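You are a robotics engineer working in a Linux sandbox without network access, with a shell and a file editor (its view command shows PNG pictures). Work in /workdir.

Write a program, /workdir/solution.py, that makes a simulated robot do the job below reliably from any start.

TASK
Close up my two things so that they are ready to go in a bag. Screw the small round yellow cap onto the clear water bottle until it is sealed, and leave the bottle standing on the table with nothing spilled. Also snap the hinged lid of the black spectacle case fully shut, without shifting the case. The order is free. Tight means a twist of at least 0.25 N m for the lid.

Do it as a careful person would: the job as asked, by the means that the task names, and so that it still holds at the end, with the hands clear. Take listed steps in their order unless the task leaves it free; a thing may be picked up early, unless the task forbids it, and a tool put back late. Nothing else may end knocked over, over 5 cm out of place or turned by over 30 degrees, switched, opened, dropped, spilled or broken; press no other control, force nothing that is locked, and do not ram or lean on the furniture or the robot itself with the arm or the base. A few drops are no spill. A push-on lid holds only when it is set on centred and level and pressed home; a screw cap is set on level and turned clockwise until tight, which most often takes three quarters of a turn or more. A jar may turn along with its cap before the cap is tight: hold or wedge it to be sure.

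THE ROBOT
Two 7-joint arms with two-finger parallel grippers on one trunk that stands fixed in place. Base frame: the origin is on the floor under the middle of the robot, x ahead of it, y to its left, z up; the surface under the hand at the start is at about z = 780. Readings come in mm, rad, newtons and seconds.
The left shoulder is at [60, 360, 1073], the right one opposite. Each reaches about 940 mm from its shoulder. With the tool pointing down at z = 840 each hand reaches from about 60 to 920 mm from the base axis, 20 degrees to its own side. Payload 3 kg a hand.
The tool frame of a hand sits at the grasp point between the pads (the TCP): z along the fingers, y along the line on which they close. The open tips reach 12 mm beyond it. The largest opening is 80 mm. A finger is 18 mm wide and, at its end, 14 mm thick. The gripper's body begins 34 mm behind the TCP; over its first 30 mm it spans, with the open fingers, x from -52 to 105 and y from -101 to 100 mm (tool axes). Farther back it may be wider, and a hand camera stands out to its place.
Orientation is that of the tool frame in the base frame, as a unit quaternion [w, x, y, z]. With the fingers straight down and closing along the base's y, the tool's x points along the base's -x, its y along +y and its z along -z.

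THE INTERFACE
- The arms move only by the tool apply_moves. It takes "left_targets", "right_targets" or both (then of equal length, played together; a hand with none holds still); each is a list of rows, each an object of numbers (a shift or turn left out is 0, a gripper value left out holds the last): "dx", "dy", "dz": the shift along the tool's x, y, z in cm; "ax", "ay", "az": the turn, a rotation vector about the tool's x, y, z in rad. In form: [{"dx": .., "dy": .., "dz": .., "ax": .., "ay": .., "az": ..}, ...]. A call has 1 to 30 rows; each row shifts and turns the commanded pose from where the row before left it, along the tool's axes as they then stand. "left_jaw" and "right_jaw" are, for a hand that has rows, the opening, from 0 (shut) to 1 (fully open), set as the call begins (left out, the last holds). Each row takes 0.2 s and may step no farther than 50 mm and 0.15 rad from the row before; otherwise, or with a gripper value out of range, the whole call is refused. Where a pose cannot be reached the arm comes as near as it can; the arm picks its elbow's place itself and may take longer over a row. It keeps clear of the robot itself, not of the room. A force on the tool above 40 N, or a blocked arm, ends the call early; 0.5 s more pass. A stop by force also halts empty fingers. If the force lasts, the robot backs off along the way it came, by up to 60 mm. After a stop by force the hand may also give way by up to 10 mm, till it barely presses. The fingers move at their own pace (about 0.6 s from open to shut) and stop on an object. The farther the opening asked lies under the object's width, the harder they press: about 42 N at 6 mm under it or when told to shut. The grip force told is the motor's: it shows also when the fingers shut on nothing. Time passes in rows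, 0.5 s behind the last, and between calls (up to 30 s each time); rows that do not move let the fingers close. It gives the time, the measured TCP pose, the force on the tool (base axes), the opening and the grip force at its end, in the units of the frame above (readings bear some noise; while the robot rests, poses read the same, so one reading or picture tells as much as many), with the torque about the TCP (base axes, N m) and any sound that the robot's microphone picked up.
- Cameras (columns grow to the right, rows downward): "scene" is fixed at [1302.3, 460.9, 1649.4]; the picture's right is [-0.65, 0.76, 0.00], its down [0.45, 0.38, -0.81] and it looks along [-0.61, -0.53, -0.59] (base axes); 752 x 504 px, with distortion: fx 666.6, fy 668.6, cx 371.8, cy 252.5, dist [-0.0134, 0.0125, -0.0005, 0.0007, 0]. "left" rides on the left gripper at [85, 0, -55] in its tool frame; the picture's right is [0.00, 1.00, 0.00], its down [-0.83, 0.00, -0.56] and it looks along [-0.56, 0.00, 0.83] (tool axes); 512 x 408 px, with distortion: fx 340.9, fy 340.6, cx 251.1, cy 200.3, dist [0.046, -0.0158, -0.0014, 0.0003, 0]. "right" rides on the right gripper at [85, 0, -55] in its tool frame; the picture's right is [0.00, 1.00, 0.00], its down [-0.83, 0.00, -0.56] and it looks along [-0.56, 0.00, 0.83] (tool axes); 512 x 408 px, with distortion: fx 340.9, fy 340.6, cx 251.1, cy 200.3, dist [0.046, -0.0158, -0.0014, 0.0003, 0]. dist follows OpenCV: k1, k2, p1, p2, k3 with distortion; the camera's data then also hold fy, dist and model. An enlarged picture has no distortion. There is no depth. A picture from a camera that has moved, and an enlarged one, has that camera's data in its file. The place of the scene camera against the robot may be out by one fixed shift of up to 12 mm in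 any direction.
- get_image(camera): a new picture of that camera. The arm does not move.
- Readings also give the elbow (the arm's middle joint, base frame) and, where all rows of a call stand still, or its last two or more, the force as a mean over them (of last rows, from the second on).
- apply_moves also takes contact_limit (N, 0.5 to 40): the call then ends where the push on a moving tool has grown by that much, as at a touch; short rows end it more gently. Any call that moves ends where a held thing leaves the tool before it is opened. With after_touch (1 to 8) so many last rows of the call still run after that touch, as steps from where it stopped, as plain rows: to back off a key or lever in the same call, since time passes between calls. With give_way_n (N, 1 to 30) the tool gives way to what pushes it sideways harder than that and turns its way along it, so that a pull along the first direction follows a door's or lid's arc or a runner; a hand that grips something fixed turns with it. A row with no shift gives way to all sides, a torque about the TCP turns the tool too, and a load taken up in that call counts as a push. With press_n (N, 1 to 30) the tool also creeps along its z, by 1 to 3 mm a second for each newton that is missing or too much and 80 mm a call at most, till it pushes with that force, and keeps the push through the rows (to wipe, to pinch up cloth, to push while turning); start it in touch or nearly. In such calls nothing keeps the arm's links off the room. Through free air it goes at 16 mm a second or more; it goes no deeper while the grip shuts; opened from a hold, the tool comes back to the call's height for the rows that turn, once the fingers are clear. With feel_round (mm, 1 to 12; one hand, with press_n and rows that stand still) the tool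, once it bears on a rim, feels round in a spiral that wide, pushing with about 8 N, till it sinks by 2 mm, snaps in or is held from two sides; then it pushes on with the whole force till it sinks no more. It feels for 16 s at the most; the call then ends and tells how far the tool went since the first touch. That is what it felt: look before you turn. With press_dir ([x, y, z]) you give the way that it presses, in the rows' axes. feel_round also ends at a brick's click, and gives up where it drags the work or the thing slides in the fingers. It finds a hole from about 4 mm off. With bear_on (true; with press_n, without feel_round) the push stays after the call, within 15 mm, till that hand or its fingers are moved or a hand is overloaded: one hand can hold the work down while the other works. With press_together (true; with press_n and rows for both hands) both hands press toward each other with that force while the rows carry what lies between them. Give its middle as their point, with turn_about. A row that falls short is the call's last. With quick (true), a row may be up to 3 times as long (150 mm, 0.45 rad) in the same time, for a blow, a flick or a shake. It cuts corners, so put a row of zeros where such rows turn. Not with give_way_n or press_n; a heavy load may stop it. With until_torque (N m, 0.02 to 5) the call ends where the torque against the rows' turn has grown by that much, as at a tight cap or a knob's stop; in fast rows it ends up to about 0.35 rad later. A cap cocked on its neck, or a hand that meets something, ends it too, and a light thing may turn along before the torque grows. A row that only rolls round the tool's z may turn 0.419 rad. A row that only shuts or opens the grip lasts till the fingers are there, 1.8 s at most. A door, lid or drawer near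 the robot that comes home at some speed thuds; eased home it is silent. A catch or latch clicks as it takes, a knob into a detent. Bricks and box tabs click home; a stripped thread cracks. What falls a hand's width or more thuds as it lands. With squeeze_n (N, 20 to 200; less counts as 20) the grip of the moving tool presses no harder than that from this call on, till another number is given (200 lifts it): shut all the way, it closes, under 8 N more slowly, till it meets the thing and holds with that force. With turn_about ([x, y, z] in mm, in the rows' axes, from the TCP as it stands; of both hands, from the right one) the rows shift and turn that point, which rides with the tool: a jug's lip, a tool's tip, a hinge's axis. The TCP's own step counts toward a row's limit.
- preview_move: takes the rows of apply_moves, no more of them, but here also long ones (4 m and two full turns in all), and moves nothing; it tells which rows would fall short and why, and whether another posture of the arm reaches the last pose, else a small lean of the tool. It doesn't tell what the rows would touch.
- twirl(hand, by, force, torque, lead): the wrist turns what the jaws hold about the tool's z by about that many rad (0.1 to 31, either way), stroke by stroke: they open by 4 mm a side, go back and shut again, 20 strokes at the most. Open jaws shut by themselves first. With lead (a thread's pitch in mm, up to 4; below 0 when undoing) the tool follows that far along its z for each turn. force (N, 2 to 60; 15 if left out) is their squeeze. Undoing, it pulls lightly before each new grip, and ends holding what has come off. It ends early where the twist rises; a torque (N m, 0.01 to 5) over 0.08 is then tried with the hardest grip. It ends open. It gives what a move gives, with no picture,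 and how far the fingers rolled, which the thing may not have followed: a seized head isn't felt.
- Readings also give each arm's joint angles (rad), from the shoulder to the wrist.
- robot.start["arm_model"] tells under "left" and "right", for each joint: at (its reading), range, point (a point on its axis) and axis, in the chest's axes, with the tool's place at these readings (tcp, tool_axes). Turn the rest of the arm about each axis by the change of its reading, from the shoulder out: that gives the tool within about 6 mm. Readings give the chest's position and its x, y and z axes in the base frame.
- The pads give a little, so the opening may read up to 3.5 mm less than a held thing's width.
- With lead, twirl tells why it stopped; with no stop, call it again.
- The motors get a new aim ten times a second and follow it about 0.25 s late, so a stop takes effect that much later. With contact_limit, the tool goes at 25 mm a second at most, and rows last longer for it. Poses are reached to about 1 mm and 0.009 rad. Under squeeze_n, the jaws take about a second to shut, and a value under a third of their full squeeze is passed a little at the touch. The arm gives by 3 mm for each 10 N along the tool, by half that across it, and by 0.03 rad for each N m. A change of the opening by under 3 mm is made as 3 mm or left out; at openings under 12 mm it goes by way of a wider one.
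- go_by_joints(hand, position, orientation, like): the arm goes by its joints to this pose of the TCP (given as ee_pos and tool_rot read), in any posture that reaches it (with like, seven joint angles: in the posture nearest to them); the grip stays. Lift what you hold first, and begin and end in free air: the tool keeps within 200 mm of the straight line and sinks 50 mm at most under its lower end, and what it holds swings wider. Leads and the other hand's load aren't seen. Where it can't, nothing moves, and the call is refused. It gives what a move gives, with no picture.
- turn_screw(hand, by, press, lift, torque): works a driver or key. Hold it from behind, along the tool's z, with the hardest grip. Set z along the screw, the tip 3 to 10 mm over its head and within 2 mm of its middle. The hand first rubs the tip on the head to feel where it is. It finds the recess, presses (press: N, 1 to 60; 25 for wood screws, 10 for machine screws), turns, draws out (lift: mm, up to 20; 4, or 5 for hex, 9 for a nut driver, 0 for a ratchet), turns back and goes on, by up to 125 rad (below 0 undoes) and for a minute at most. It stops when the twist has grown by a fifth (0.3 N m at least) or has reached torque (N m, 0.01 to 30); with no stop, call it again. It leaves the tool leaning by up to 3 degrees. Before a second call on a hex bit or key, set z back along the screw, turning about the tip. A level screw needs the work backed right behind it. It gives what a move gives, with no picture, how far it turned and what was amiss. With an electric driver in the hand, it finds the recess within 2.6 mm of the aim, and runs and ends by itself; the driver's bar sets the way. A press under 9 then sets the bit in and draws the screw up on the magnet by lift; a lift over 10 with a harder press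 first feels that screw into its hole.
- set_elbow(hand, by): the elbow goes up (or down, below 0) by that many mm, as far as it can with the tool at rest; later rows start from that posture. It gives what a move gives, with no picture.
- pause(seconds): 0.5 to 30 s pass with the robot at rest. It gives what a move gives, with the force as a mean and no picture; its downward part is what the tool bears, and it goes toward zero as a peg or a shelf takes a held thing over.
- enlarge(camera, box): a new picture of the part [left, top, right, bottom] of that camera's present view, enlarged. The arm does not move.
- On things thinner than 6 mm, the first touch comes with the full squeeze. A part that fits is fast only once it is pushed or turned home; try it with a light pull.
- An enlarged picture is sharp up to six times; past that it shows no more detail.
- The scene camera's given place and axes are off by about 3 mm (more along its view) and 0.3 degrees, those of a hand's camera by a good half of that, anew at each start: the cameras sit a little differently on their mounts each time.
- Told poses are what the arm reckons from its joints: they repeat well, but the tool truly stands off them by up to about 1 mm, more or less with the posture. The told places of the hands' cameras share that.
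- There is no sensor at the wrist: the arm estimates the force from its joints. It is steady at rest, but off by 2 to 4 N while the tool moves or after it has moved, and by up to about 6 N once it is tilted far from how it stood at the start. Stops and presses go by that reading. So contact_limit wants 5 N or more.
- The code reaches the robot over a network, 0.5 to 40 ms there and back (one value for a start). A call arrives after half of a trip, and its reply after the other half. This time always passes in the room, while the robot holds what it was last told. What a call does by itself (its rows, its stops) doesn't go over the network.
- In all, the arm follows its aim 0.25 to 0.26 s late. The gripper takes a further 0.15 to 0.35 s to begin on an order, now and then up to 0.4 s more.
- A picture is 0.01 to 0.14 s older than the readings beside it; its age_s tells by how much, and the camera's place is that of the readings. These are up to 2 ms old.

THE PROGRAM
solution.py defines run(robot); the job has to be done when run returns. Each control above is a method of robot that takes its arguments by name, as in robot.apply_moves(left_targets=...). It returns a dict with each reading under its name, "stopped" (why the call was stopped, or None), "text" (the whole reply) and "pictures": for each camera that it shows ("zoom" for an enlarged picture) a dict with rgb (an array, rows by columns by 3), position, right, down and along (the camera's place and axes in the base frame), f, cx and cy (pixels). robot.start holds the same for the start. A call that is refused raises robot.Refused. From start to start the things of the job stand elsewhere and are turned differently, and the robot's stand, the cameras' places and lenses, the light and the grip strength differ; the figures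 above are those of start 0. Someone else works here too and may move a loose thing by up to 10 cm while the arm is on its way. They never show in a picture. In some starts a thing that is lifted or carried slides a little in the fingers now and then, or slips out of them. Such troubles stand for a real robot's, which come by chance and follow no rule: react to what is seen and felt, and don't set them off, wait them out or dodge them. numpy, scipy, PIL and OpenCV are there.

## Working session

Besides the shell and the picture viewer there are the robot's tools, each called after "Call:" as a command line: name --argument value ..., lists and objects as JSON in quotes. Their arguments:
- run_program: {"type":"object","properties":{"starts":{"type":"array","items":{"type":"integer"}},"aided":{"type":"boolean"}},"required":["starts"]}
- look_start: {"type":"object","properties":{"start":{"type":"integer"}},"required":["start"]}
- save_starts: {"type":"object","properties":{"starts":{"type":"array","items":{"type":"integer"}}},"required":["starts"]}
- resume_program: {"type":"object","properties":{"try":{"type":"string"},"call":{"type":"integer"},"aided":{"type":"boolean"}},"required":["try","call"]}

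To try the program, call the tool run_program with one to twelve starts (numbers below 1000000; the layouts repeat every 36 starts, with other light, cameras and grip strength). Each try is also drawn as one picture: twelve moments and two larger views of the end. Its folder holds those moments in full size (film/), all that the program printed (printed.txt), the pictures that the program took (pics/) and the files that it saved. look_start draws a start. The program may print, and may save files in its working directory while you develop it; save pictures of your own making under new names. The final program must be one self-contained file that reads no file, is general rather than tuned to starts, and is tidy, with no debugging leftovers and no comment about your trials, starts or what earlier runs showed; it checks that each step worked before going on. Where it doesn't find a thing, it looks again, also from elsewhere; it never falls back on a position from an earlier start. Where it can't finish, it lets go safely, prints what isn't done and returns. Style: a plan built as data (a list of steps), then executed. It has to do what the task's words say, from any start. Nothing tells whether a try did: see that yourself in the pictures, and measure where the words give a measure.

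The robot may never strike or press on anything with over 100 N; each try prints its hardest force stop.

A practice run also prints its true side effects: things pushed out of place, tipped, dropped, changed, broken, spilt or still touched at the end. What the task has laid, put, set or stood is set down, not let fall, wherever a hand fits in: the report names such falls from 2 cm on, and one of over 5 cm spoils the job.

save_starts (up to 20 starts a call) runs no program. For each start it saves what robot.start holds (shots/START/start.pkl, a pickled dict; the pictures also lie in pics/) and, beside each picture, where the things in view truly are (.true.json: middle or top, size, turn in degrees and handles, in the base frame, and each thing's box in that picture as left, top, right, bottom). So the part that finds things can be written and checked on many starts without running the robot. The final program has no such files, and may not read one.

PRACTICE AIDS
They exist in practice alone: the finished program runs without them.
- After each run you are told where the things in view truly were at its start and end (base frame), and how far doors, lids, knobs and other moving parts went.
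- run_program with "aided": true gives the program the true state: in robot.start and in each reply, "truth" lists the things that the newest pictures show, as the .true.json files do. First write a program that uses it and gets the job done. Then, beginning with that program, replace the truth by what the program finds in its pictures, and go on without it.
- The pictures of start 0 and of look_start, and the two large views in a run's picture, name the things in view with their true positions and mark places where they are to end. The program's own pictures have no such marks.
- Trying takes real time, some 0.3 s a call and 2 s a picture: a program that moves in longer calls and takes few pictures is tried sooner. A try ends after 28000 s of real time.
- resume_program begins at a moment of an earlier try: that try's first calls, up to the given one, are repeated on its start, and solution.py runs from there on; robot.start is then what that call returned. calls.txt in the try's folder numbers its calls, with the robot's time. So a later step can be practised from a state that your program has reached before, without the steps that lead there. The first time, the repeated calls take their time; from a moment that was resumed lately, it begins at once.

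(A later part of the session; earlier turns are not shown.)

Call:
run_program --starts '[3045,3047,3071,3052,3033]' --aided true

```text
start 3045: the program ran to its end; ended at 57 s after 39 calls; force stops 0; side effects: none; picture: runs/079_start3045/film.png
truly, at the start (base frame, mm): water bottle middle [705.0, -121.0, 886.0], turned -77.0 degrees; spectacle case lid middle [815.0, 245.0, 848.0], turned to 100.0 degrees (shut 0.0, open 100.0); spectacle case middle [740.0, 245.0, 790.0], turned -90.0 degrees
truly, at the end (base frame, mm): water bottle middle [705.0, -121.0, 886.0], turned -77.0 degrees; spectacle case lid middle [748.0, 245.0, 817.0], turned to -0.0 degrees (shut 0.0, open 100.0)
truly, parts that move: spectacle case lid turns from 0 (shut) to 100 (open) degrees: 100 at the start, -0 to 100 on the way, -0 at the end; poetry book cover turns from 0 (shut) to 180 (open) degrees: -0 at the start, -0 to -0 on the way, -0 at the end; left table drawer slides from 0 (shut) to 330 (open) mm: 0 at the start, 0 to 0 on the way, 0 at the end; middle table drawer slides from 0 (shut) to 330 (open) mm: 0 at the start, 0 to 0 on the way, 0 at the end
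Not done: the bottle is not sealed.

start 3047: the program ran to its end; ended at 53 s after 39 calls; force stops 0; side effects: none; picture: runs/079_start3047/film.png
truly, at the start (base frame, mm): water bottle middle [631.0, -152.0, 886.0], turned -8.0 degrees; spectacle case lid middle [815.0, 19.0, 848.0], turned to 100.0 degrees (shut 0.0, open 100.0); spectacle case middle [740.0, 19.0, 790.0], turned -90.0 degrees
truly, at the end (base frame, mm): water bottle middle [631.0, -152.0, 886.0], turned -8.0 degrees; spectacle case lid middle [746.0, 19.0, 817.0], turned to -0.0 degrees (shut 0.0, open 100.0)
truly, parts that move: spectacle case lid turns from 0 (shut) to 100 (open) degrees: 100 at the start, -0 to 100 on the way, -0 at the end; poetry book cover turns from 0 (shut) to 180 (open) degrees: -0 at the start, -0 to -0 on the way, -0 at the end; middle table drawer slides from 0 (shut) to 330 (open) mm: 0 at the start, 0 to 0 on the way, 0 at the end; left table drawer slides from 0 (shut) to 330 (open) mm: 0 at the start, 0 to 0 on the way, 0 at the end; kitchen scale tare button slides from 0 (shut) to 2 (open) mm: -0 at the start, -0 to -0 on the way, -0 at the end
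Not done: the bottle is not sealed.

start 3071: the program ran to its end; ended at 51 s after 39 calls; force stops 0; side effects: none; picture: runs/079_start3071/film.png
truly, at the start (base frame, mm): water bottle middle [708.0, 29.0, 886.0], turned 140.0 degrees; spectacle case lid middle [780.0, 200.0, 848.0], turned to 100.0 degrees (shut 0.0, open 100.0); spectacle case middle [705.0, 200.0, 790.0], turned -90.0 degrees
truly, at the end (base frame, mm): water bottle middle [708.0, 29.0, 886.0], turned 140.0 degrees; spectacle case lid middle [709.0, 199.0, 817.0], turned to -0.0 degrees (shut 0.0, open 100.0)
truly, parts that move: spectacle case lid turns from 0 (shut) to 100 (open) degrees: 100 at the start, -0 to 100 on the way, -0 at the end; poetry book cover turns from 0 (shut) to 180 (open) degrees: -0 at the start, -0 to -0 on the way, -0 at the end; left table drawer slides from 0 (shut) to 330 (open) mm: 0 at the start, 0 to 0 on the way, 0 at the end; middle table drawer slides from 0 (shut) to 330 (open) mm: 0 at the start, 0 to 0 on the way, 0 at the end
Not done: the bottle is not sealed.

start 3052: the program ran to its end; ended at 48 s after 38 calls; force stops 0; side effects: none; picture: runs/079_start3052/film.png
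truly, at the start (base frame, mm): water bottle middle [702.0, -6.0, 886.0], turned -136.0 degrees; spectacle case lid middle [853.0, 150.0, 848.0], turned to 100.0 degrees (shut 0.0, open 100.0)
truly, at the end (base frame, mm): water bottle middle [702.0, -6.0, 886.0], turned -136.0 degrees; spectacle case lid middle [784.0, 149.0, 817.0], turned to -0.0 degrees (shut 0.0, open 100.0)
truly, parts that move: spectacle case lid turns from 0 (shut) to 100 (open) degrees: 100 at the start, -0 to 100 on the way, -0 at the end; poetry book cover turns from 0 (shut) to 180 (open) degrees: -0 at the start, -0 to -0 on the way, -0 at the end; left table drawer slides from 0 (shut) to 330 (open) mm: 0 at the start, 0 to 0 on the way, 0 at the end; middle table drawer slides from 0 (shut) to 330 (open) mm: 0 at the start, 0 to 0 on the way, 0 at the end
Not done: the bottle is not sealed.

start 3033: the program ran to its end; ended at 49 s after 38 calls; force stops 0; side effects: none; picture: runs/079_start3033/film.png
truly, at the start (base frame, mm): water bottle middle [616.0, 81.0, 886.0], turned -115.0 degrees; spectacle case lid middle [765.0, 266.0, 848.0], turned to 100.0 degrees (shut 0.0, open 100.0); spectacle case middle [690.0, 266.0, 790.0], turned -90.0 degrees
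truly, at the end (base frame, mm): water bottle middle [616.0, 81.0, 886.0], turned -115.0 degrees; spectacle case lid middle [692.0, 266.0, 817.0], turned to -0.0 degrees (shut 0.0, open 100.0)
truly, parts that move: spectacle case lid turns from 0 (shut) to 100 (open) degrees: 100 at the start, -0 to 100 on the way, -0 at the end; poetry book cover turns from 0 (shut) to 180 (open) degrees: -0 at the start, -0 to -0 on the way, -0 at the end; left table drawer slides from 0 (shut) to 330 (open) mm: 0 at the start, 0 to 0 on the way, 0 at the end
Not done: the bottle is not sealed.
```

```bash
cd /workdir && wc -l src/* && cat src/g_job.py
```

```text
   66 src/a_head.py
  128 src/b_geom.py
  123 src/c_kin.py
  441 src/d_vision.py
   91 src/e_motion.py
  274 src/f_routes.py
  659 src/g_job.py
   78 src/z_log.py
 1860 total
# ---------------------------------------------------------------- the job

# where the hands wait and look from, as (position, yaw, tilt) of the left one; the right one mirrors it
LOOKOUTS = [((450, 275, 1300), -0.5, 0.18), ((640, 380, 1300), -1.3, 0.0), ((430, 210, 1330), 0.15, 0.0)]
SHUT_LID = 10 * DEG                         # a lid that was pressed home looks no wider open than this
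# the cap is tight once the last so many steps have borne so many N m on average
TIGHT = ((1, 0.55), (2, 0.43), (3, 0.38), (10, 0.30))
TURNING_GRIP = 30                           # N: the fingers slip on the cap before its thread is overloaded
TRIES = {"looking": 3, "room": 8, "case": 4, "nudging": 2, "cap": 12, "bottle": 10, "return": 8, "checking": 2}

Hold = namedtuple("Hold", "cost hand R posture")


class Job:
    """What is known of the things, and the steps that close them up."""

    def __init__(self, robot):
        readings = dict(robot.start)
        self.hands = self.left, self.right = [Hand(side, robot, readings) for side in ("left", "right")]
        self.eyes, self.desk = Eyes(robot, self.hands), DeskTop()
        self.tries = dict(TRIES)
        self.case = self.bottle = self.cap = None       # as last seen
        self.home = None                                # where the bottle stood, while it stands elsewhere
        self.case_home = None                           # where the case lay before it was touched
        self.holder = None                              # the hand that holds the bottle
        self.cap_in_hand = self.way_down = None         # where a held cap sits in the tool frame; its way to the desk
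        self.surveyed = self.snapped = self.case_placed = self.seated = self.tightened = False
        self.twist, self.vain_turns = 0.0, 0            # what the cap last bore; how often it didn't come tight

    # ------------------------------------------------------------ how things stand

    @property
    def case_shut(self):
        return self.snapped and self.case is not None and self.case.angle < SHUT_LID

    @property
    def case_to_do(self):
        return self.case is not None and not self.case_shut and self.tries["case"] > 0

    @property
    def case_place(self):
        """Where the case is to stay: where it first lay, unless someone has moved it."""
        return self.case_home if self.case_home and apart(self.case, self.case_home) < 25 else self.case

    @property
    def case_strayed(self):
        return apart(self.case, self.case_place) > 4

    @property
    def capped(self):
        return self.cap is not None and self.cap.on_bottle

    @property
    def cap_overturned(self):
        return self.cap is not None and not self.capped and self.cap.tilt > 0

    @property
    def sealed(self):
        return self.tightened and self.capped

    @property
    def bottle_to_do(self):
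        found = self.bottle is not None and self.cap is not None
        return found and not self.sealed and self.tries["bottle"] > 0 and (self.tries["cap"] > 0 or not self.cap_overturned)

    def undone(self):
        checks = [(self.case_shut, "the spectacle case is not snapped shut"),
                  (self.sealed, "the bottle is not sealed"),
                  (self.home is None, "the bottle is not back where it stood"),
                  (self.holder is None, "a hand is still at the bottle")]
        return [words for done, words in checks if not done]

    def other(self, hand):
        return self.right if hand is self.left else self.left

    def nearest_first(self, place):
        return sorted(self.hands, key=lambda hand: apart(hand.arm.shoulder, place))

    def things(self, bottle):
        """The shapes of the case, and of the bottle if it stood there."""
        return (self.case.shapes() if self.case else []) + ([] if bottle is None else bottle_shapes(bottle))

    def holding(self):
        """The shapes of the arm that holds the bottle."""
        return self.holder.arm.shapes(self.holder.posture)

    def obstacles(self, hand, case=True, bottle=True):
        other = self.other(hand)
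        shapes = other.arm.shapes(other.posture) + (self.things(None) if case else [])
        return shapes + (bottle_shapes(self.bottle) if bottle and self.bottle is not None else [])

    # ------------------------------------------------------------ looking

    def look(self, *things):
        """Looks with both cameras and notes where the things are; returns the views and what wasn't found."""
        views, found = [self.eyes.look(hand) for hand in self.hands if hand.looks_down], {}
        if "bottle" in things:
            found["bottle"], cap = self.eyes.find_bottle(views, self.bottle, self.holder is not None)
            if found["bottle"] is not None:
                self.bottle = found["bottle"]
                self.cap = cap if cap or self.capped else self.cap
        screens = [] if self.bottle is None else bottle_solids(self.bottle)
        if "case" in things:
            found["case"] = find_case([view.without(screens) for view in views], self.case)
            self.case = found["case"] or self.case
        if "cap" in things and not self.capped:
            found["cap"] = self.eyes.find_cap(views, screens + (case_solids(self.case) if self.case else []), self.cap)
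            self.cap = found["cap"] or self.cap
        return views, [thing for thing, sighting in found.items() if sighting is None]

    def require(self, thing, *others):
        if thing in self.look(thing, *others)[1]:
            raise Setback(f"the {thing} is not to be seen")

    def survey(self):
        """Finds the things afresh, from further lookouts if need be, and maps the bare desk."""
        missing, views = ["bottle", "case", "cap"], []
        for lookout in LOOKOUTS:
            self.park(*self.hands, lookout=lookout)
            more, missing = self.look(*missing, *(["bottle"] if missing == ["cap"] else []))
            views += more
            if not missing:
                break
        for thing in missing:
            setattr(self, thing, None)
        solids = (case_solids(self.case) if self.case else []) + (cap_solids(self.cap) if self.cap else [])
        self.desk.update(views, solids + ([] if self.bottle is None else bottle_solids(self.bottle)))
        for place, radius in ((self.bottle, BOTTLE_RADIUS), (self.cap, CAP_RADIUS)):
            if place is not None:
                self.desk.free(place, radius)
        self.park(*self.hands)
        self.surveyed = True

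    # ------------------------------------------------------------ coming and going

    def go_to_start(self, hand, routes, seeds=UPRIGHT_SEEDS, **ignored):
        """Goes to the start of the best route that the robot finds a way to; tells whether there is one."""
        for _ in range(5):
            planned = plan(hand.arm, routes, self.obstacles(hand, **ignored), SLIGHT, seeds, hand.posture)
            if planned is None:
                break
            with contextlib.suppress(Refusal):
                hand.swing(planned.route.poses[0], planned.posture)
                return True
            routes = [route for route in routes if not alike(route.poses[0], planned.route.poses[0])]
        return False

    def park(self, *hands, lookout=LOOKOUTS[0]):
        """Takes the hands to their lookouts; one that finds no way goes second, or draws back a little first."""
        (place, yaw, tilt), waiting = lookout, list(hands)
        for rise, hand in itertools.product((0, 0, 70, 70), hands):
            side = 1 if hand is self.left else -1
            pose = (np.array(place, float) * [1, side, 1], tool(side * yaw, tilt))
            if hand in waiting and not alike(pose, hand.pose):
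                if rise:
                    hand.attempt([(hand.aim[0] + rise * np.array([-0.5, 0.5 * side, 1]), hand.aim[1])], contact_limit=10)
                if not self.go_to_start(hand, [Route(0.0, [pose])]):
                    continue
            waiting = [other for other in waiting if other is not hand]
        if waiting:
            raise Setback(f"the {waiting[0].side} hand has no way to its lookout")

    def leave(self, hand):
        """Draws the hand back along its fingers and up into free air."""
        if hand.pose[0][2] < TRAVEL_HEIGHT - 10:
            hand.move(way_out(hand.pose), within=15)

    def come_over(self, hand, thing, routes, watch, seeds=UPRIGHT_SEEDS, in_sight=True, **ignored):
        """Goes to the start of the best route, looks again, and returns that route's poses as they now lie."""
        for _ in range(3):
            if not self.go_to_start(hand, routes(), seeds, **ignored):
                break
            (self.require if in_sight else self.look)(thing, *watch)
            near = [route for route in routes() if alike(route.poses[0], hand.pose)]
            planned = plan(hand.arm, near, self.obstacles(hand, **ignored), BARE, [hand.posture])
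            if planned is not None:
                return planned.route.poses
        raise Setback(f"the {hand.side} hand has no way to the {thing}")

    def come_near(self, hand, thing, *arguments, **options):
        """As come_over; then goes down to just short of the thing and sees that it is still there."""
        poses = self.come_over(hand, thing, *arguments, **options)
        hand.move(poses[:2])
        before = getattr(self, thing)
        self.look(thing)
        if apart(getattr(self, thing), before) > 12:
            raise Setback(f"the {thing} has been moved")
        setattr(self, thing, before)
        return poses

    def lay_cap_down(self):
        """Takes a cap that is still in the hand down to the desk, until it touches."""
        hand, self.cap_in_hand = self.other(self.holder), None
        if hand.grip(25) > CAP_RADIUS:
            hand.move([raised(hand.pose), *self.way_down[:2], backed(self.way_down[2], 20)])
            hand.attempt(self.way_down[2:3], step=5, contact_limit=7)
        hand.open(CAP_OPENING)
        self.leave(hand)

    def release(self, hand):
        """Lets go and takes the hand away to its lookout; shut fingers stay shut until they are in free air."""
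        if 1 < hand.width < CAP_OPENING:
            hand.open(FULL_OPENING if hand is self.holder else CAP_OPENING)
        self.holder = None if hand is self.holder else self.holder
        self.leave(hand)
        hand.open()
        self.park(hand)

    def withdraw(self):
        """Puts down what the hands hold and takes them into free air, as far as they will go."""
        if self.cap_in_hand is not None:
            with contextlib.suppress(Setback):
                self.lay_cap_down()
        for hand in sorted(self.hands, key=lambda hand: hand is self.holder):
            with contextlib.suppress(Setback):
                self.release(hand)
        self.surveyed = False

    # ------------------------------------------------------------ which hand does what

    def case_hand(self, bottle, least):
        """A hand that can close the case while the bottle stands there."""
        shapes = [] if bottle is None else bottle_shapes(bottle)
        low = self.case._replace(angle=min(self.case.angle, LID_LOW))
        for hand in self.nearest_first(self.case):
            work = [press_routes(low)] + ([swing_routes(self.case, self.case)] if self.case.angle > LID_LOW else [])
            if all(plan(hand.arm, routes, shapes, least) for routes in work):
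                return hand
        return None

    def best_tumble(self, bottle, least):
        """A hand that can turn the cap over while the bottle stands there, and the spots to do it at."""
        shapes = self.things(bottle) + self.desk.clutter(self.cap)
        for hand in self.nearest_first(self.cap):
            spots = self.desk.spots(hand.arm, self.cap, self.things(bottle))
            if plan(hand.arm, tumble_routes(hand.arm, self.cap, spots, shapes), shapes, least):
                return hand, spots
        return None

    def best_hold(self, bottle, least):
        """A hold on the bottle for one hand that leaves the other room to fetch the cap and screw it on."""
        shapes = bottle_shapes(bottle) + (self.case._replace(angle=0.0).shapes() if self.case else [])
        around, choices = shapes + self.desk.clutter(bottle), []
        for hand in self.hands:
            arm, other = hand.arm, self.other(hand).arm

            def cost_of_work(R, holding):
                work = [screw_routes(Cap(*bottle, CAP_SEATED, 0.0, 0.0), R, holding)]
                work += [] if self.capped else [cap_routes(other, Cap.lying(*self.cap[:2]), bottle, shapes, holding)]
                plans = (plan(other, routes, shapes + holding, least) for routes in work)
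                return sum(each.cost if each else math.inf for each in plans)
            if cost_of_work(tool(arm.inward * 75 * DEG, math.pi / 2), []) == math.inf:
                continue
            holds = [plan(arm, [hold_route(bottle, R)], around, least, OVERTURNED_SEEDS) for R in hold_tools(arm)]
            for hold in sorted(filter(None, holds), key=lambda hold: hold.cost):
                R = hold.route.poses[0][1]
                held, _ = arm.solve([hold.final_posture], *hold_grip(bottle, R), 12)
                cost = hold.cost + cost_of_work(R, arm.shapes(held[0]))
                if cost < math.inf and arm.spare(held, [])[0] > least - BARE:
                    choices.append(Hold(cost, hand, R, hold.posture))
                    break
        return min(choices, key=lambda hold: hold.cost, default=None)

    def workable(self, bottle, least):
        """Whether the hands can do all that is due while the bottle stands there."""
        if self.case_to_do and not self.case_hand(bottle, least) and self.case_hand(None, least):
            return False
        best = self.best_tumble if self.cap_overturned else self.best_hold
        return not self.bottle_to_do or best(bottle, least) is not None

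    # ------------------------------------------------------------ moving the bottle

    def carries(self, score):
        """Yields the hand and the path for each way to carry the bottle, to the places of the lowest score first."""
        cap = [] if self.cap is None or self.capped else [ball(self.cap.centre, CAP_RADIUS)]
        room, options = self.desk.room(self.things(None) + cap), []
        for hand in self.hands:
            far = apart(self.bottle, hand.arm.shoulder)
            cost, path_to = self.desk.paths(self.bottle, room, self.desk.distance(hand.arm.shoulder) < max(CARRY_REACH, far + 4))
            scores = score(cost, room) + 0.3 * max(0.0, far - 750)
            options += [(scores.flat[cell], hand, path_to(cell)) for cell in self.desk.best(scores, 16)]
        for _, hand, path in sorted(options, key=lambda option: option[0]):
< truncated lines 293-358 >
...     if apart(self.bottle, self.home) > 20:
            self.survey()
            way = None if self.bottle is None else next(self.carries(score), None)
            if way is None:
                raise Setback("there is no way to carry the bottle back")
            self.carry(*way)
        self.home = None

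    # ------------------------------------------------------------ the case

    def hand_for_case(self):
        hand = self.case_hand(self.bottle, SLIGHT + 2)
        if hand is None:
            raise Setback("neither hand has a way to the case")
        self.park(self.other(hand))
        return hand

    def swing_lid(self):
        """Pinches the upright lid and brings it forward; pushing it there would slide the case."""
        hand = self.hand_for_case()
        for _ in range(2):
            hand.open(64)
            poses = self.come_near(hand, "case", lambda: swing_routes(self.case, self.case_place), ("bottle",), case=False)
            self.case_home = self.case_place
            hand.move(poses[2:3], step=15)
            if not 1.5 < hand.grip(30) < 16:
                raise Setback("the fingers missed the lid's wall")
            hand.move(poses[3:-2], step=6, turn=0.06)
            hand.open(52)
            hand.move(poses[-2:], step=25)
            self.park(hand)
            self.case = self.case_home._replace(angle=55 * DEG)
            self.require("case")
            if self.case.angle > LID_LOW:
                raise Setback("the lid didn't come along")
            if apart(self.case, self.case_place) < 8:
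                break

    def press_lid(self):
        """Presses the lid down with the fingertips, and ever harder until its catch clicks."""
        hand = self.hand_for_case()
        hand.open(0)
        poses = self.come_near(hand, "case", lambda: press_routes(self.case), ("bottle",), case=False)
        hand.heard, self.case_home = "", self.case_place
        hand.move(poses[2:3], step=15)
        hand.attempt(poses[3:], step=5)
        for force in (8, 18, 30):
            hand.play([{}] * 4, press_n=force, press_dir=hand.downward)
            over = hand.pose[0][2] - poses[-1][0][2]
            if "click" in hand.heard or over < -5:
                break
        self.snapped = "click" in hand.heard or abs(over) < 3
        self.release(hand)
        self.case = self.case._replace(angle=0.0)
        self.require("case")
        if not self.case_shut:
            raise Setback("the lid didn't stay down")

    def slide_case(self):
        """Looks at the shut case from close by and, if it has strayed, draws it back by the flat of its lid."""
        hand = self.hand_for_case()
        hand.open(0)
        poses = self.come_over(hand, "case", lambda: slide_routes(self.case), ("bottle",), case=False)
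        if self.case_strayed:
            hand.move(poses, step=20)
            hand.play([{}] * 4, press_n=8, press_dir=hand.downward)
            back = point(self.case_home, 0) - point(self.case, 0)
            hand.attempt([(hand.aim[0] + back, hand.aim[1])], step=1.5, press_n=8, press_dir=hand.downward)
            self.leave(hand)
            self.require("case")
        self.case_placed = not self.case_strayed
        self.release(hand)
        if not self.case_placed:
            raise Setback("the case still doesn't lie where it did")

    # ------------------------------------------------------------ the cap and the bottle

    def grip_cap(self, hand, routes):
        """Closes the fingers on the cap where it lies; returns the poses of the route taken."""
        hand.open(CAP_OPENING)
        poses = self.come_over(hand, "cap", routes, ("case",), in_sight=False)
        hand.move(poses[:2])
        before = self.cap
        self.require("cap")
        if apart(self.cap, before) > 10 or self.cap.axes[:, 2] @ before.axes[:, 2] < math.cos(15 * DEG):
            raise Setback("the cap doesn't lie as it did")
        poses[2] = cap_grip(self.cap, poses[2][1])
        hand.move([backed(poses[2], 25), poses[2]], step=15)
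        if abs(hand.grip(25) - 2 * CAP_RADIUS) > 4.5:
            raise Setback("the fingers missed the cap")
        return poses

    def right_cap(self):
        """Turns the cap on the desk, a quarter turn at a time, until its top is up."""
        for _ in range(4):
            hand, spots = self.best_tumble(self.bottle, SLIGHT + 2) or (None, None)
            if hand is None:
                raise Setback("neither hand has room to turn the cap over")
            self.park(self.other(hand))
            poses = self.grip_cap(hand, lambda: tumble_routes(hand.arm, self.cap, spots, self.things(self.bottle)))
            hand.move(poses[3:-3], step=20, turn=0.15)
            hand.attempt(poses[-3:-2], step=4, contact_limit=7)
            hand.open(CAP_OPENING)
            hand.move(poses[-2:], step=25)
            self.cap = None
            self.park(hand)
            self.require("cap")
            if not self.cap_overturned:
                return
        raise Setback("the cap still doesn't lie top up")

    def hold_bottle(self):
        hold, planned_for = self.best_hold(self.bottle, SLIGHT + 2), self.bottle
        if hold is None:
            raise Setback("the hands have no room at the bottle")
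        hand = hold.hand

        def routes():
            if apart(self.bottle, planned_for) > 15:
                raise Setback("the bottle has been moved")
            return [hold_route(self.bottle, hold.R)]
        self.park(self.other(hand))
        hand.open()
        self.come_near(hand, "bottle", routes, ("case", "cap"), [hold.posture], in_sight=False)
        hand.move([hold_grip(self.bottle, hold.R)], step=10)
        if not 24 < hand.grip(20) < HOLD_WIDEST:
            raise Setback("the fingers missed the foot of the bottle's neck")
        hand.grip(60)
        self.holder = hand

    def lift_cap_off(self):
        """Takes a cap that sits badly off the bottle and lays it on the desk."""
        hand = self.other(self.holder)
        spots = self.desk.spots(hand.arm, self.bottle, self.things(self.bottle))

        def routes():
            if not self.capped:
                raise Setback("the cap is no longer on the bottle")
            return lift_off_routes(self.cap, spots, self.holding())
        hand.open(CAP_OPENING)
        poses = self.come_over(hand, "bottle", routes, ())
        hand.move(poses[:3], step=15)
        self.cap, self.cap_in_hand, self.way_down = None, np.zeros(3), poses[-3:]
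        self.lay_cap_down()
        self.require("cap", "bottle")
        if self.capped or self.cap_overturned:
            raise Setback("the cap didn't come to lie top up on the desk")

    def take_cap(self):
        hand = self.other(self.holder)

        def routes():
            if self.cap is None or self.cap_overturned:
                raise Setback("the cap doesn't lie top up on the desk")
            return cap_routes(hand.arm, self.cap, self.bottle, self.things(self.bottle), self.holding())
        poses = self.grip_cap(hand, routes)
        held = fit([self.eyes.look(hand)], STILL_CAP._replace(side=1), [*self.cap[:2], 0, 0], (5, 2, 1.5))
        if held.quality < PARTLY_HIDDEN:
            raise Setback("the cap is not to be seen between the fingers")
        self.cap_in_hand = (Cap.lying(*held.values).centre - hand.pose[0]) @ hand.pose[1]
        self.cap, self.way_down = None, poses[:3]
        R = poses[-1][1]
        hand.move([*poses[3:5], self.cap_pose(self.bottle, 24, R), self.cap_pose(self.bottle, 3, R)], step=45, turn=0.15)

    def cap_pose(self, place, gap, R):
        """The pose that brings the held cap to this place, with that gap over the bottle's rim."""
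        return point(place, CAP_ON_RIM + gap) - R @ self.cap_in_hand, R

    def seat_cap(self):
        """Centres the cap over the mouth by eye, and presses it onto the neck."""
        hand = self.other(self.holder)
        view, R = self.eyes.look(hand), hand.aim[1]
        middle = hand.pose[0] + R @ self.cap_in_hand
        drop = sag(view, middle - CAP_HEIGHT / 2 * UP)
        if drop is None or drop > 10:
            raise Setback("the cap no longer sits in the fingers")
        if drop > 1.5:
            self.cap_in_hand = self.cap_in_hand - drop * UP @ R
        ring = fit([self.eyes.closer(view, point(self.bottle, MOUTH))], RING, self.bottle, (5, 2, 1.5))
        if ring.quality < PARTLY_HIDDEN or ring.seen < 0.25:
            raise Setback("the bottle's neck is not to be seen under the cap")
        self.bottle = ring.values
        hand.move([self.cap_pose(middle, 3, R), self.cap_pose(self.bottle, 2.5, R), self.cap_pose(self.bottle, 1, R)], step=6)
        low_enough = self.cap_pose(self.bottle, CAP_SEATED + 2 - CAP_ON_RIM, R)[0][2]
        hand.play([{}] * 8, press_n=8, press_dir=hand.downward)
        if hand.pose[0][2] > low_enough:
            hand.play([{}] * 3, press_n=10, press_dir=hand.downward, feel_round=5)
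        if hand.pose[0][2] > low_enough:
            raise Setback("the cap didn't go down over the neck")
        hand.open(CAP_OPENING)
        self.cap_in_hand = None
        self.leave(hand)
        self.require("bottle")
        self.seated = self.capped and self.cap.tilt == 0 and self.cap.z < CAP_SEATED + 3
        if not self.seated:
            raise Setback("the cap didn't stay level on the neck")

    def come_to_turn(self, hand):
        """Brings the open fingers round the cap on the bottle; returns the poses of a stroke from there."""
        def routes():
            if not self.capped:
                raise Setback("the cap is no longer on the bottle")
            return screw_routes(self.cap, self.holder.aim[1], self.holding())
        hand.open(CAP_OPENING)
        poses = self.come_over(hand, "bottle", routes, ())
        hand.move(poses[:3], step=15)
        return poses[2:]

    def grips(self, hand, count):
        """Yields each time that the fingers have taken the cap anew, turned back to where they first stood."""
        start = hand.aim
        for _ in range(count):
            hand.move([(point(start[0], hand.aim[0][2]), start[1])], turn=0.15)
            if abs(hand.grip(TURNING_GRIP) - 2 * CAP_RADIUS) > 4.5:
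                raise Setback("the fingers missed the cap")
            yield
            hand.open(CAP_OPENING)

    def wind_cap(self, hand):
        """Turns the cap clockwise, step by step, and tells whether it came tight.

        Single readings scatter, so the twist is a mean over both wrists and the last steps, less that with no grip.
        """
        def reading():
            return (hand.read("torque")[2] - self.holder.read("torque")[2]) / 2
        free, turning = [reading()], []
        for _ in self.grips(hand, 10):
            free.append(reading())
            for _ in range(STROKE_STEPS):
                hand.move([screwed(hand.aim, self.cap, STROKE / STROKE_STEPS)], turn=0.15)
                turning.append(reading())
                for steps, enough in TIGHT:
                    self.twist = np.mean(turning[-steps:]) - np.mean(free)
                    if len(turning) >= steps and self.twist > enough:
                        hand.open(CAP_OPENING)
                        return True
        return False

    def screw_cap(self):
        """Turns the cap until it is tight, and sees that it has come all the way down."""
        hand = self.other(self.holder)
        self.come_to_turn(hand)
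        self.seated = self.cap.tilt == 0
        if not self.seated:
            raise Setback("the cap no longer sits level on the neck")
        firm = self.wind_cap(hand)
        self.leave(hand)
        self.require("bottle")
        self.tightened = firm and self.capped and self.cap.tilt == 0 and self.cap.z < CAP_TIGHT + 1.5
        if not self.tightened:
            self.vain_turns += 1
            raise Setback("the cap didn't come down tight")

    def undo_cap(self):
        """Unscrews a cap that won't come tight, so that it can be set on afresh."""
        hand = self.other(self.holder)
        hand.move([(point(pose[0], hand.aim[0][2]), pose[1]) for pose in self.come_to_turn(hand)])
        for _ in self.grips(hand, 6):
            hand.move([screwed(hand.aim, self.cap, -STROKE * part) for part in (0.5, 1)], turn=0.1)
        self.leave(hand)
        self.seated, self.vain_turns = False, 0

    def let_go(self):
        for hand in (self.other(self.holder), self.holder):
            self.release(hand)

    def check(self):
        self.survey()
        if self.undone():
            raise Setback("; ".join(self.undone()))


# A step: what it does, the part of the job that it serves, when it is due, and the method that does it.
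Step = namedtuple("Step", "words part due act")

PLAN = [
    Step("find the things", "looking", lambda job: not job.surveyed, Job.survey),
    Step("make room to work", "room", lambda job: job.bottle is not None, Job.make_room),
    Step("bring the lid forward", "case", lambda job: job.case_to_do and job.case.angle > LID_LOW, Job.swing_lid),
    Step("snap the lid shut", "case", lambda job: job.case_to_do, Job.press_lid),
    Step("see that the case is in its place", "nudging", lambda job: job.case_shut and not job.case_placed, Job.slide_case),
    Step("turn the cap top up", "cap", lambda job: job.bottle_to_do and job.cap_overturned, Job.right_cap),
    Step("make room for the bottle", "room", lambda job: job.bottle_to_do, Job.make_room),
    Step("hold the bottle", "bottle", lambda job: job.bottle_to_do, Job.hold_bottle),
    Step("undo the cap", "bottle", lambda job: job.holder and job.capped and job.vain_turns > 1, Job.undo_cap),
    Step("lift the cap off", "bottle", lambda job: job.holder and job.capped and not job.seated, Job.lift_cap_off),
    Step("bring the cap", "bottle", lambda job: job.holder and not job.capped, Job.take_cap),
    Step("set the cap on the neck", "bottle", lambda job: job.cap_in_hand is not None, Job.seat_cap),
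    Step("screw the cap tight", "bottle", lambda job: job.holder and not job.sealed, Job.screw_cap),
    Step("let go of the bottle", "bottle", lambda job: job.holder, Job.let_go),
    Step("put the bottle back", "return", lambda job: job.home is not None and job.bottle is not None, Job.put_back),
    Step("check the result", "checking", lambda job: True, Job.check),
]


def run(robot):
    """Works through the plan; after a setback, lets go, looks afresh and takes up what is still due."""
    job = Job(robot)
    while job.tries["looking"] > 0:
        try:
            for step in PLAN:
                if job.tries[step.part] > 0 and step.due(job):
                    step.act(job)
            break
        except Exception as trouble:
            print(f"Could not {step.words}: {trouble}.")
            job.tries[step.part] -= 1
            job.withdraw()
    if job.undone():
        print(f"Not done: {'; '.join(job.undone())}.")
    else:
        print(f"Done: the case is snapped shut, and the cap is tight at {job.twist:.2f} N m.")
```

```bash
cd /workdir && sed -n 288,362p src/g_job.py; cat src/a_head.py; cat dev/cs.py; cat dev/sm.py; cat build.sh
```

```text
        def routes():
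            if apart(self.bottle, path[0]) > 15:
                raise Setback("the bottle has been moved")
            return carry_routes(hand.arm, [self.bottle, *path[1:]], CAPPED_GRIP if self.capped else NECK_GRIP)
        hand.open(60)
        poses = self.come_near(hand, "bottle", routes, ("case", "cap"), bottle=False)
        hand.move(poses[2:3], step=15)
        if not 20 < hand.grip(60) < 37:
            raise Setback("the fingers missed the bottle's neck")
        self.home = self.bottle if self.home is None else self.home

        def neck_sag():
            drop = sag(self.eyes.look(hand), hand.pose[0] - (poses[2][0][2] - RING_FOOT) * UP)
            if drop is None:
                raise Setback("the bottle's neck is not to be seen between the fingers")
            return drop
        at_rest = neck_sag()
        try:
            hand.move(poses[3:4], step=4)
            for pose in poses[4:-3]:
                hand.move([pose], step=11)
                self.bottle = hand.pose[0][:2]
                if abs(neck_sag() - at_rest) > 3:
                    raise Setback("the bottle slid in the fingers")
        finally:
            hand.attempt([(point(hand.aim[0], poses[2][0][2] - 2), hand.aim[1])], step=2, contact_limit=6)
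        hand.open(60)
        self.leave(hand)
        self.require("bottle")
        if apart(self.bottle, path[-1]) > 12:
            raise Setback("the bottle didn't come to stand where it should")
        self.release(hand)

    def make_room(self):
        """Brings the bottle to where the hands can work, unless it stands there already."""
        def score(cost, room):
            scores = []
            for hand in self.hands:
                holding, capping = (self.desk.distance(each.arm.shoulder) for each in (hand, self.other(hand)))
                wants = [holding - 850, capping - 740, 85 - room]
                if self.cap is not None and not self.capped:
                    beyond = (self.desk.grid[..., 1] - self.cap.y) * hand.arm.inward
                    wants += [130 - self.desk.distance(self.cap), beyond + 30]
                allowed = (room > BOTTLE_RADIUS + 28) & (holding < 905) & (capping < 850)
                scores.append(np.where(allowed, 0.7 * cost + 2 * np.maximum(0, wants).sum(axis=0), np.inf))
            return np.minimum(*scores)
        if self.workable(self.bottle, ENOUGH):
            return
        ways = list(self.carries(score))
        for least, (hand, path) in itertools.product((AMPLE, ENOUGH + 2), ways):
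            if self.workable(path[-1], least):
                return self.carry(hand, path)
        if ways and apart(self.bottle, ways[0][1][-1]) > 60:
            self.carry(*ways[0])
        raise Setback("the bottle doesn't stand at a fitting place")

    def put_back(self):
        def score(cost, room):
            away = self.desk.distance(self.home)
            return np.where(np.isfinite(cost) & (away < 45), 10 * away + 8 * np.maximum(0, BOTTLE_RADIUS + 14 - room), np.inf)
        if apart(self.bottle, self.home) > 20:
            self.survey()
            way = None if self.bottle is None else next(self.carries(score), None)
            if way is None:
                raise Setback("there is no way to carry the bottle back")
            self.carry(*way)
        self.home = None

    # ------------------------------------------------------------ the case

    def hand_for_case(self):
        hand = self.case_hand(self.bottle, SLIGHT + 2)
        if hand is None:
            raise Setback("neither hand has a way to the case")
        self.park(self.other(hand))
"""Screw the yellow cap onto the water bottle and snap the spectacle case shut.

Lengths are in mm and angles in rad, in the base frame unless said otherwise.
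A pose is a pair (position, rotation matrix) of a hand's tool frame.
"""
import contextlib
import copy
import itertools
import math
from collections import namedtuple

import cv2
import numpy as np
from scipy.optimize import minimize
from scipy.sparse import csr_matrix
from scipy.sparse.csgraph import dijkstra
from scipy.spatial.transform import Rotation

DEG = math.pi / 180
UP = np.array([0.0, 0.0, 1.0])

# ---------------------------------------------------------------- sizes of the things

TABLE = 780.0
CAP_RADIUS, CAP_HEIGHT, CAP_BEVEL, CAP_PITCH = 16.0, 13.0, 1.5, 3.0
BOTTLE_RADIUS = 32.0
RING_RADIUS, RING_FOOT, RING_TOP = 15.5, TABLE + 198.1, TABLE + 202.3
MOUTH = TABLE + 213.0                       # top of the bottle's neck
CAP_ON_RIM, CAP_SEATED, CAP_TIGHT = MOUTH + 6.5, MOUTH + 0.1, MOUTH - 2.8       # heights of the cap's middle
CASE_LENGTH, CASE_WIDTH, CASE_HALF_HEIGHT = 165.0, 100.0, 21.0
HINGE_BACK = 51.0                           # from the middle of the case to its hinge
CASE_CORNER = 32.0
CASE_PROFILE = [(0, 0), (6, 14), (12, 19), (23, 21)]  # each half as (inset from its rim, height over it)
# places on the lid as (distance from the hinge, height over the lid's rim)
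LID_CREST = (92.0, 21.7)                    # the corner by which the lid is pressed down
LID_FLAT = (62.0, 21.7)                     # a place on its flat top
LID_PINCH, LID_PINCH_SLOPE = (78.0, 19.5), 9 * DEG    # where the lid's wall is pinched

# ---------------------------------------------------------------- sizes of the robot

FINGERTIP, FINGER_HALF_WIDTH, FULL_OPENING = 12.0, 9.0, 80.0
CAMERA_AXIS = (-0.56, 0.0, 0.83)            # where a hand's camera looks, in the tool frame
# two edges where a finger meets its dark pad, in the tool frame, with y counted from the pad's face
PAD_SEAMS = [((10.2, 8.7, 6.0), (10.2, 8.7, -5.0)), ((7.2, 7.8, -6.7), (-2.8, 7.8, -6.7))]
JOINT_MARGIN = 0.05
STRAIGHT_ELBOW = 0.47                       # the elbow's angle when the arm is at full stretch
# (link, x, y, z, radius): from the shoulder with all joints at zero, y towards the other arm
LINK_BALLS = [(2, 0, 0, 120, 66), (2, 10, 0, 220, 66), (3, 82, 45, 316, 66), (3, 82, -45, 316, 66),
              (3, 10, 0, 400, 64), (4, 0, 0, 480, 62), (4, 0, 55, 550, 48), (4, 0, 85, 620, 46),
              (4, 0, 82, 700, 54), (5, 0, 0, 700, 58), (5, -44, 0, 700, 52), (5, -88, 0, 655, 50),
              (5, -88, 0, 700, 50), (5, -88, 0, 745, 48), (6, -88, 0, 785, 48), (6, -122, -48, 785, 36)]
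# (x, y, z, radius) in the tool frame: the gripper's body, the box on it, the camera
HAND_BALLS = [(0, y, z, r) for y in (-78, -39, 0, 39, 78) for z, r in ((-56, 27), (-82, 34))]
HAND_BALLS += [(-38, 0, -48, 20), (-38, 0, -72, 20), (55, 0, -88, 14), (90, 0, -62, 26)]

TRAVEL_HEIGHT = MOUTH + 75                  # from here up the hand clears all the things


class Setback(Exception):
    """A step did not go as it should."""


class Refusal(Setback):
    """The robot would not take an order, and nothing has moved."""


# case shift: true (from the reports) against what the looks gave
import re,glob,sys,numpy as np
sys.path.insert(0,'/workdir/dev')
from lay import layout
T={3033:(1,0),3035:(2,-1),3040:(5,1),3045:(7,0),3047:(8,-1),3048:(0,-1),3052:(5,0),3069:(2,0),3071:(6,0),3076:(4,0),3081:(3,-1),3083:(4,-2),2049:(4,0),2050:(2,0),2051:(3,0),2017:(3,-1),2020:(0,0),2026:(0,0),2028:(2,1),2034:(4,-1),2041:(1,0),2042:(0,1),2043:(0,0),2044:(1,1),2045:(1,0),2046:(3,0),2047:(3,0),2048:(3,-1),2032:(4,0),2033:(3,0),2035:(3,0),2036:(2,0),2037:(2,0),2038:(1,0),2039:(0,2),2040:(5,-1),2024:(2,1),2025:(2,1),2027:(3,0),2029:(3,1),2030:(0,0),2031:(2,0),2016:(4,-1),2018:(3,0),2019:(2,-1),2021:(3,-1),2022:(1,-1),2023:(0,0)}
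rows=[]
for n,t in T.items():
    d=glob.glob(f'/workdir/runs/07[2-68]_start{n}')[0]; S={}; step=''
    for l in open(d+'/log.txt'):
        if l.startswith('STEP'): step=l[5:13]
        m=re.search(r"LOOK \((.*?)\) missing (\[.*?\]) case \[ *(\S+) +(\S+) +(\S+) +([^\]\s]+)",l)
        if m and 'case' in m.group(1) and 'case' not in m.group(2): S.setdefault(step,[]).append(np.array(m.groups()[2:],float))
        if step=='see that' and 'press_n' in l: S['slid']=1
    c=np.array(layout(n%36)[0][:2]); t=np.array(t)
    e=lambda v,off=0:v[:2]-c-off
    rows.append((n,'slid' in S,t,e(S['find the'][0]),e(S['bring th'][0]),e(S['bring th'][1]),e(S['bring th'][-1]),e(S['snap the'][0]),e(S['snap the'][-1],t),e(S['see that'][0],t),e(S['check th'][-1],t),S['snap the'][0][3]))
np.set_printoptions(precision=1,suppress=True)
print('slid:',[r[0] for r in rows if r[1]]); rows=[r for r in rows if not r[1]]
for i,name in enumerate(['true shift','first lookout','over (home)','near','lookout after swing','over before press','lookout after press','close after press','final lookout'],2):
    a=np.array([r[i] for r in rows]); print('%-22s'%name,a.mean(0),a.std(0),np.abs(a).max(0))
for name,i,j in (('lookout-lookout',8,3),('close-home',9,4),('close-near',9,5),('final-lookout',10,3)):
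    a=np.array([r[i]-r[j] for r in rows]); print('%-22s'%name,a.mean(0),a.std(0),np.abs(a).max(0))
t=np.array([r[2][0] for r in rows])
for name,i in (('home err',4),('lookout after swing',6),('before press',7)): print(name,np.corrcoef(t,[r[i][0] for r in rows])[0,1].round(2))
print('angle',np.corrcoef(t,[r[11] for r in rows])[0,1].round(2))
import sys,re,glob,pickle,numpy as np
sys.path.insert(0,'/workdir/dev')
from lay import layout
for d in sorted(glob.glob(f'/workdir/runs/{sys.argv[1]}_start*'),key=lambda d:int(d.split('start')[-1])):
    n=int(d.split('start')[-1]); L=open(d+'/log.txt').read().splitlines(); c,cap,b,T=layout(n%36)
    o=[]; step=''
    for l in L:
        if l.startswith('STEP'): step=l[5:]
        m=re.search(r'cap \[ *(\S+) +(\S+) +(\S+) +(\S+) +([^\]\s]+) *\]',l)
        if 'LOOK' in l and m and step.startswith(('set the cap','screw')): o.append('z%.1f'%float(m.group(3))+('' if float(m.group(5))==0 else 'askew'))
        if 'wound' in l: o.append('tw'+l.split()[1])
        if 'feel_round' in l: o.append('feel')
        if 'heard' in l: o.append(step[:5]+':'+l.split('heard:')[1].strip()[:30])
        if step=='hold the bottle' and 'squeeze_n' in l: o.append(l.split()[1]+'h'+'/'.join(re.search(r' w (\S+) g (\S+)',l).groups()))
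        if 'squeeze_n' in l and step.startswith(('make room','put the')): o.append('carry-'+l.split()[1])
        if l.startswith('PRINT') and 'Done:' not in l: o.append('['+l[6:]+']')
    try:
        R=pickle.load(open(d+'/recs.pkl','rb')); S={}
        for r in R:
            for k in ('spectacle case','spectacle case lid'):
                if k in r['fresh']: S.setdefault(r['step'][:9],{})[k]=r['truth'][k]
        e=[(s,np.round(np.array(v['spectacle case']['centre'][:2])-c[:2],1).tolist(),v['spectacle case'].get('yaw')) for s,v in S.items() if 'spectacle case' in v and s in ('see that ','snap the ','hold the ')]
        if len(sys.argv)>2: o.append(str(e))
    except Exception as e: o.append(repr(e))
    print(n,f'L{n%36}',*o)
#!/bin/bash
# build.sh [dev] [extra.py]
cd /workdir
cat src/[a-y]_*.py > solution.py
if [ "$1" = dev ]; then cat src/z_log.py >> solution.py; fi
if [ -n "$2" ]; then cat $2 >> solution.py; fi
python -m py_compile solution.py
```

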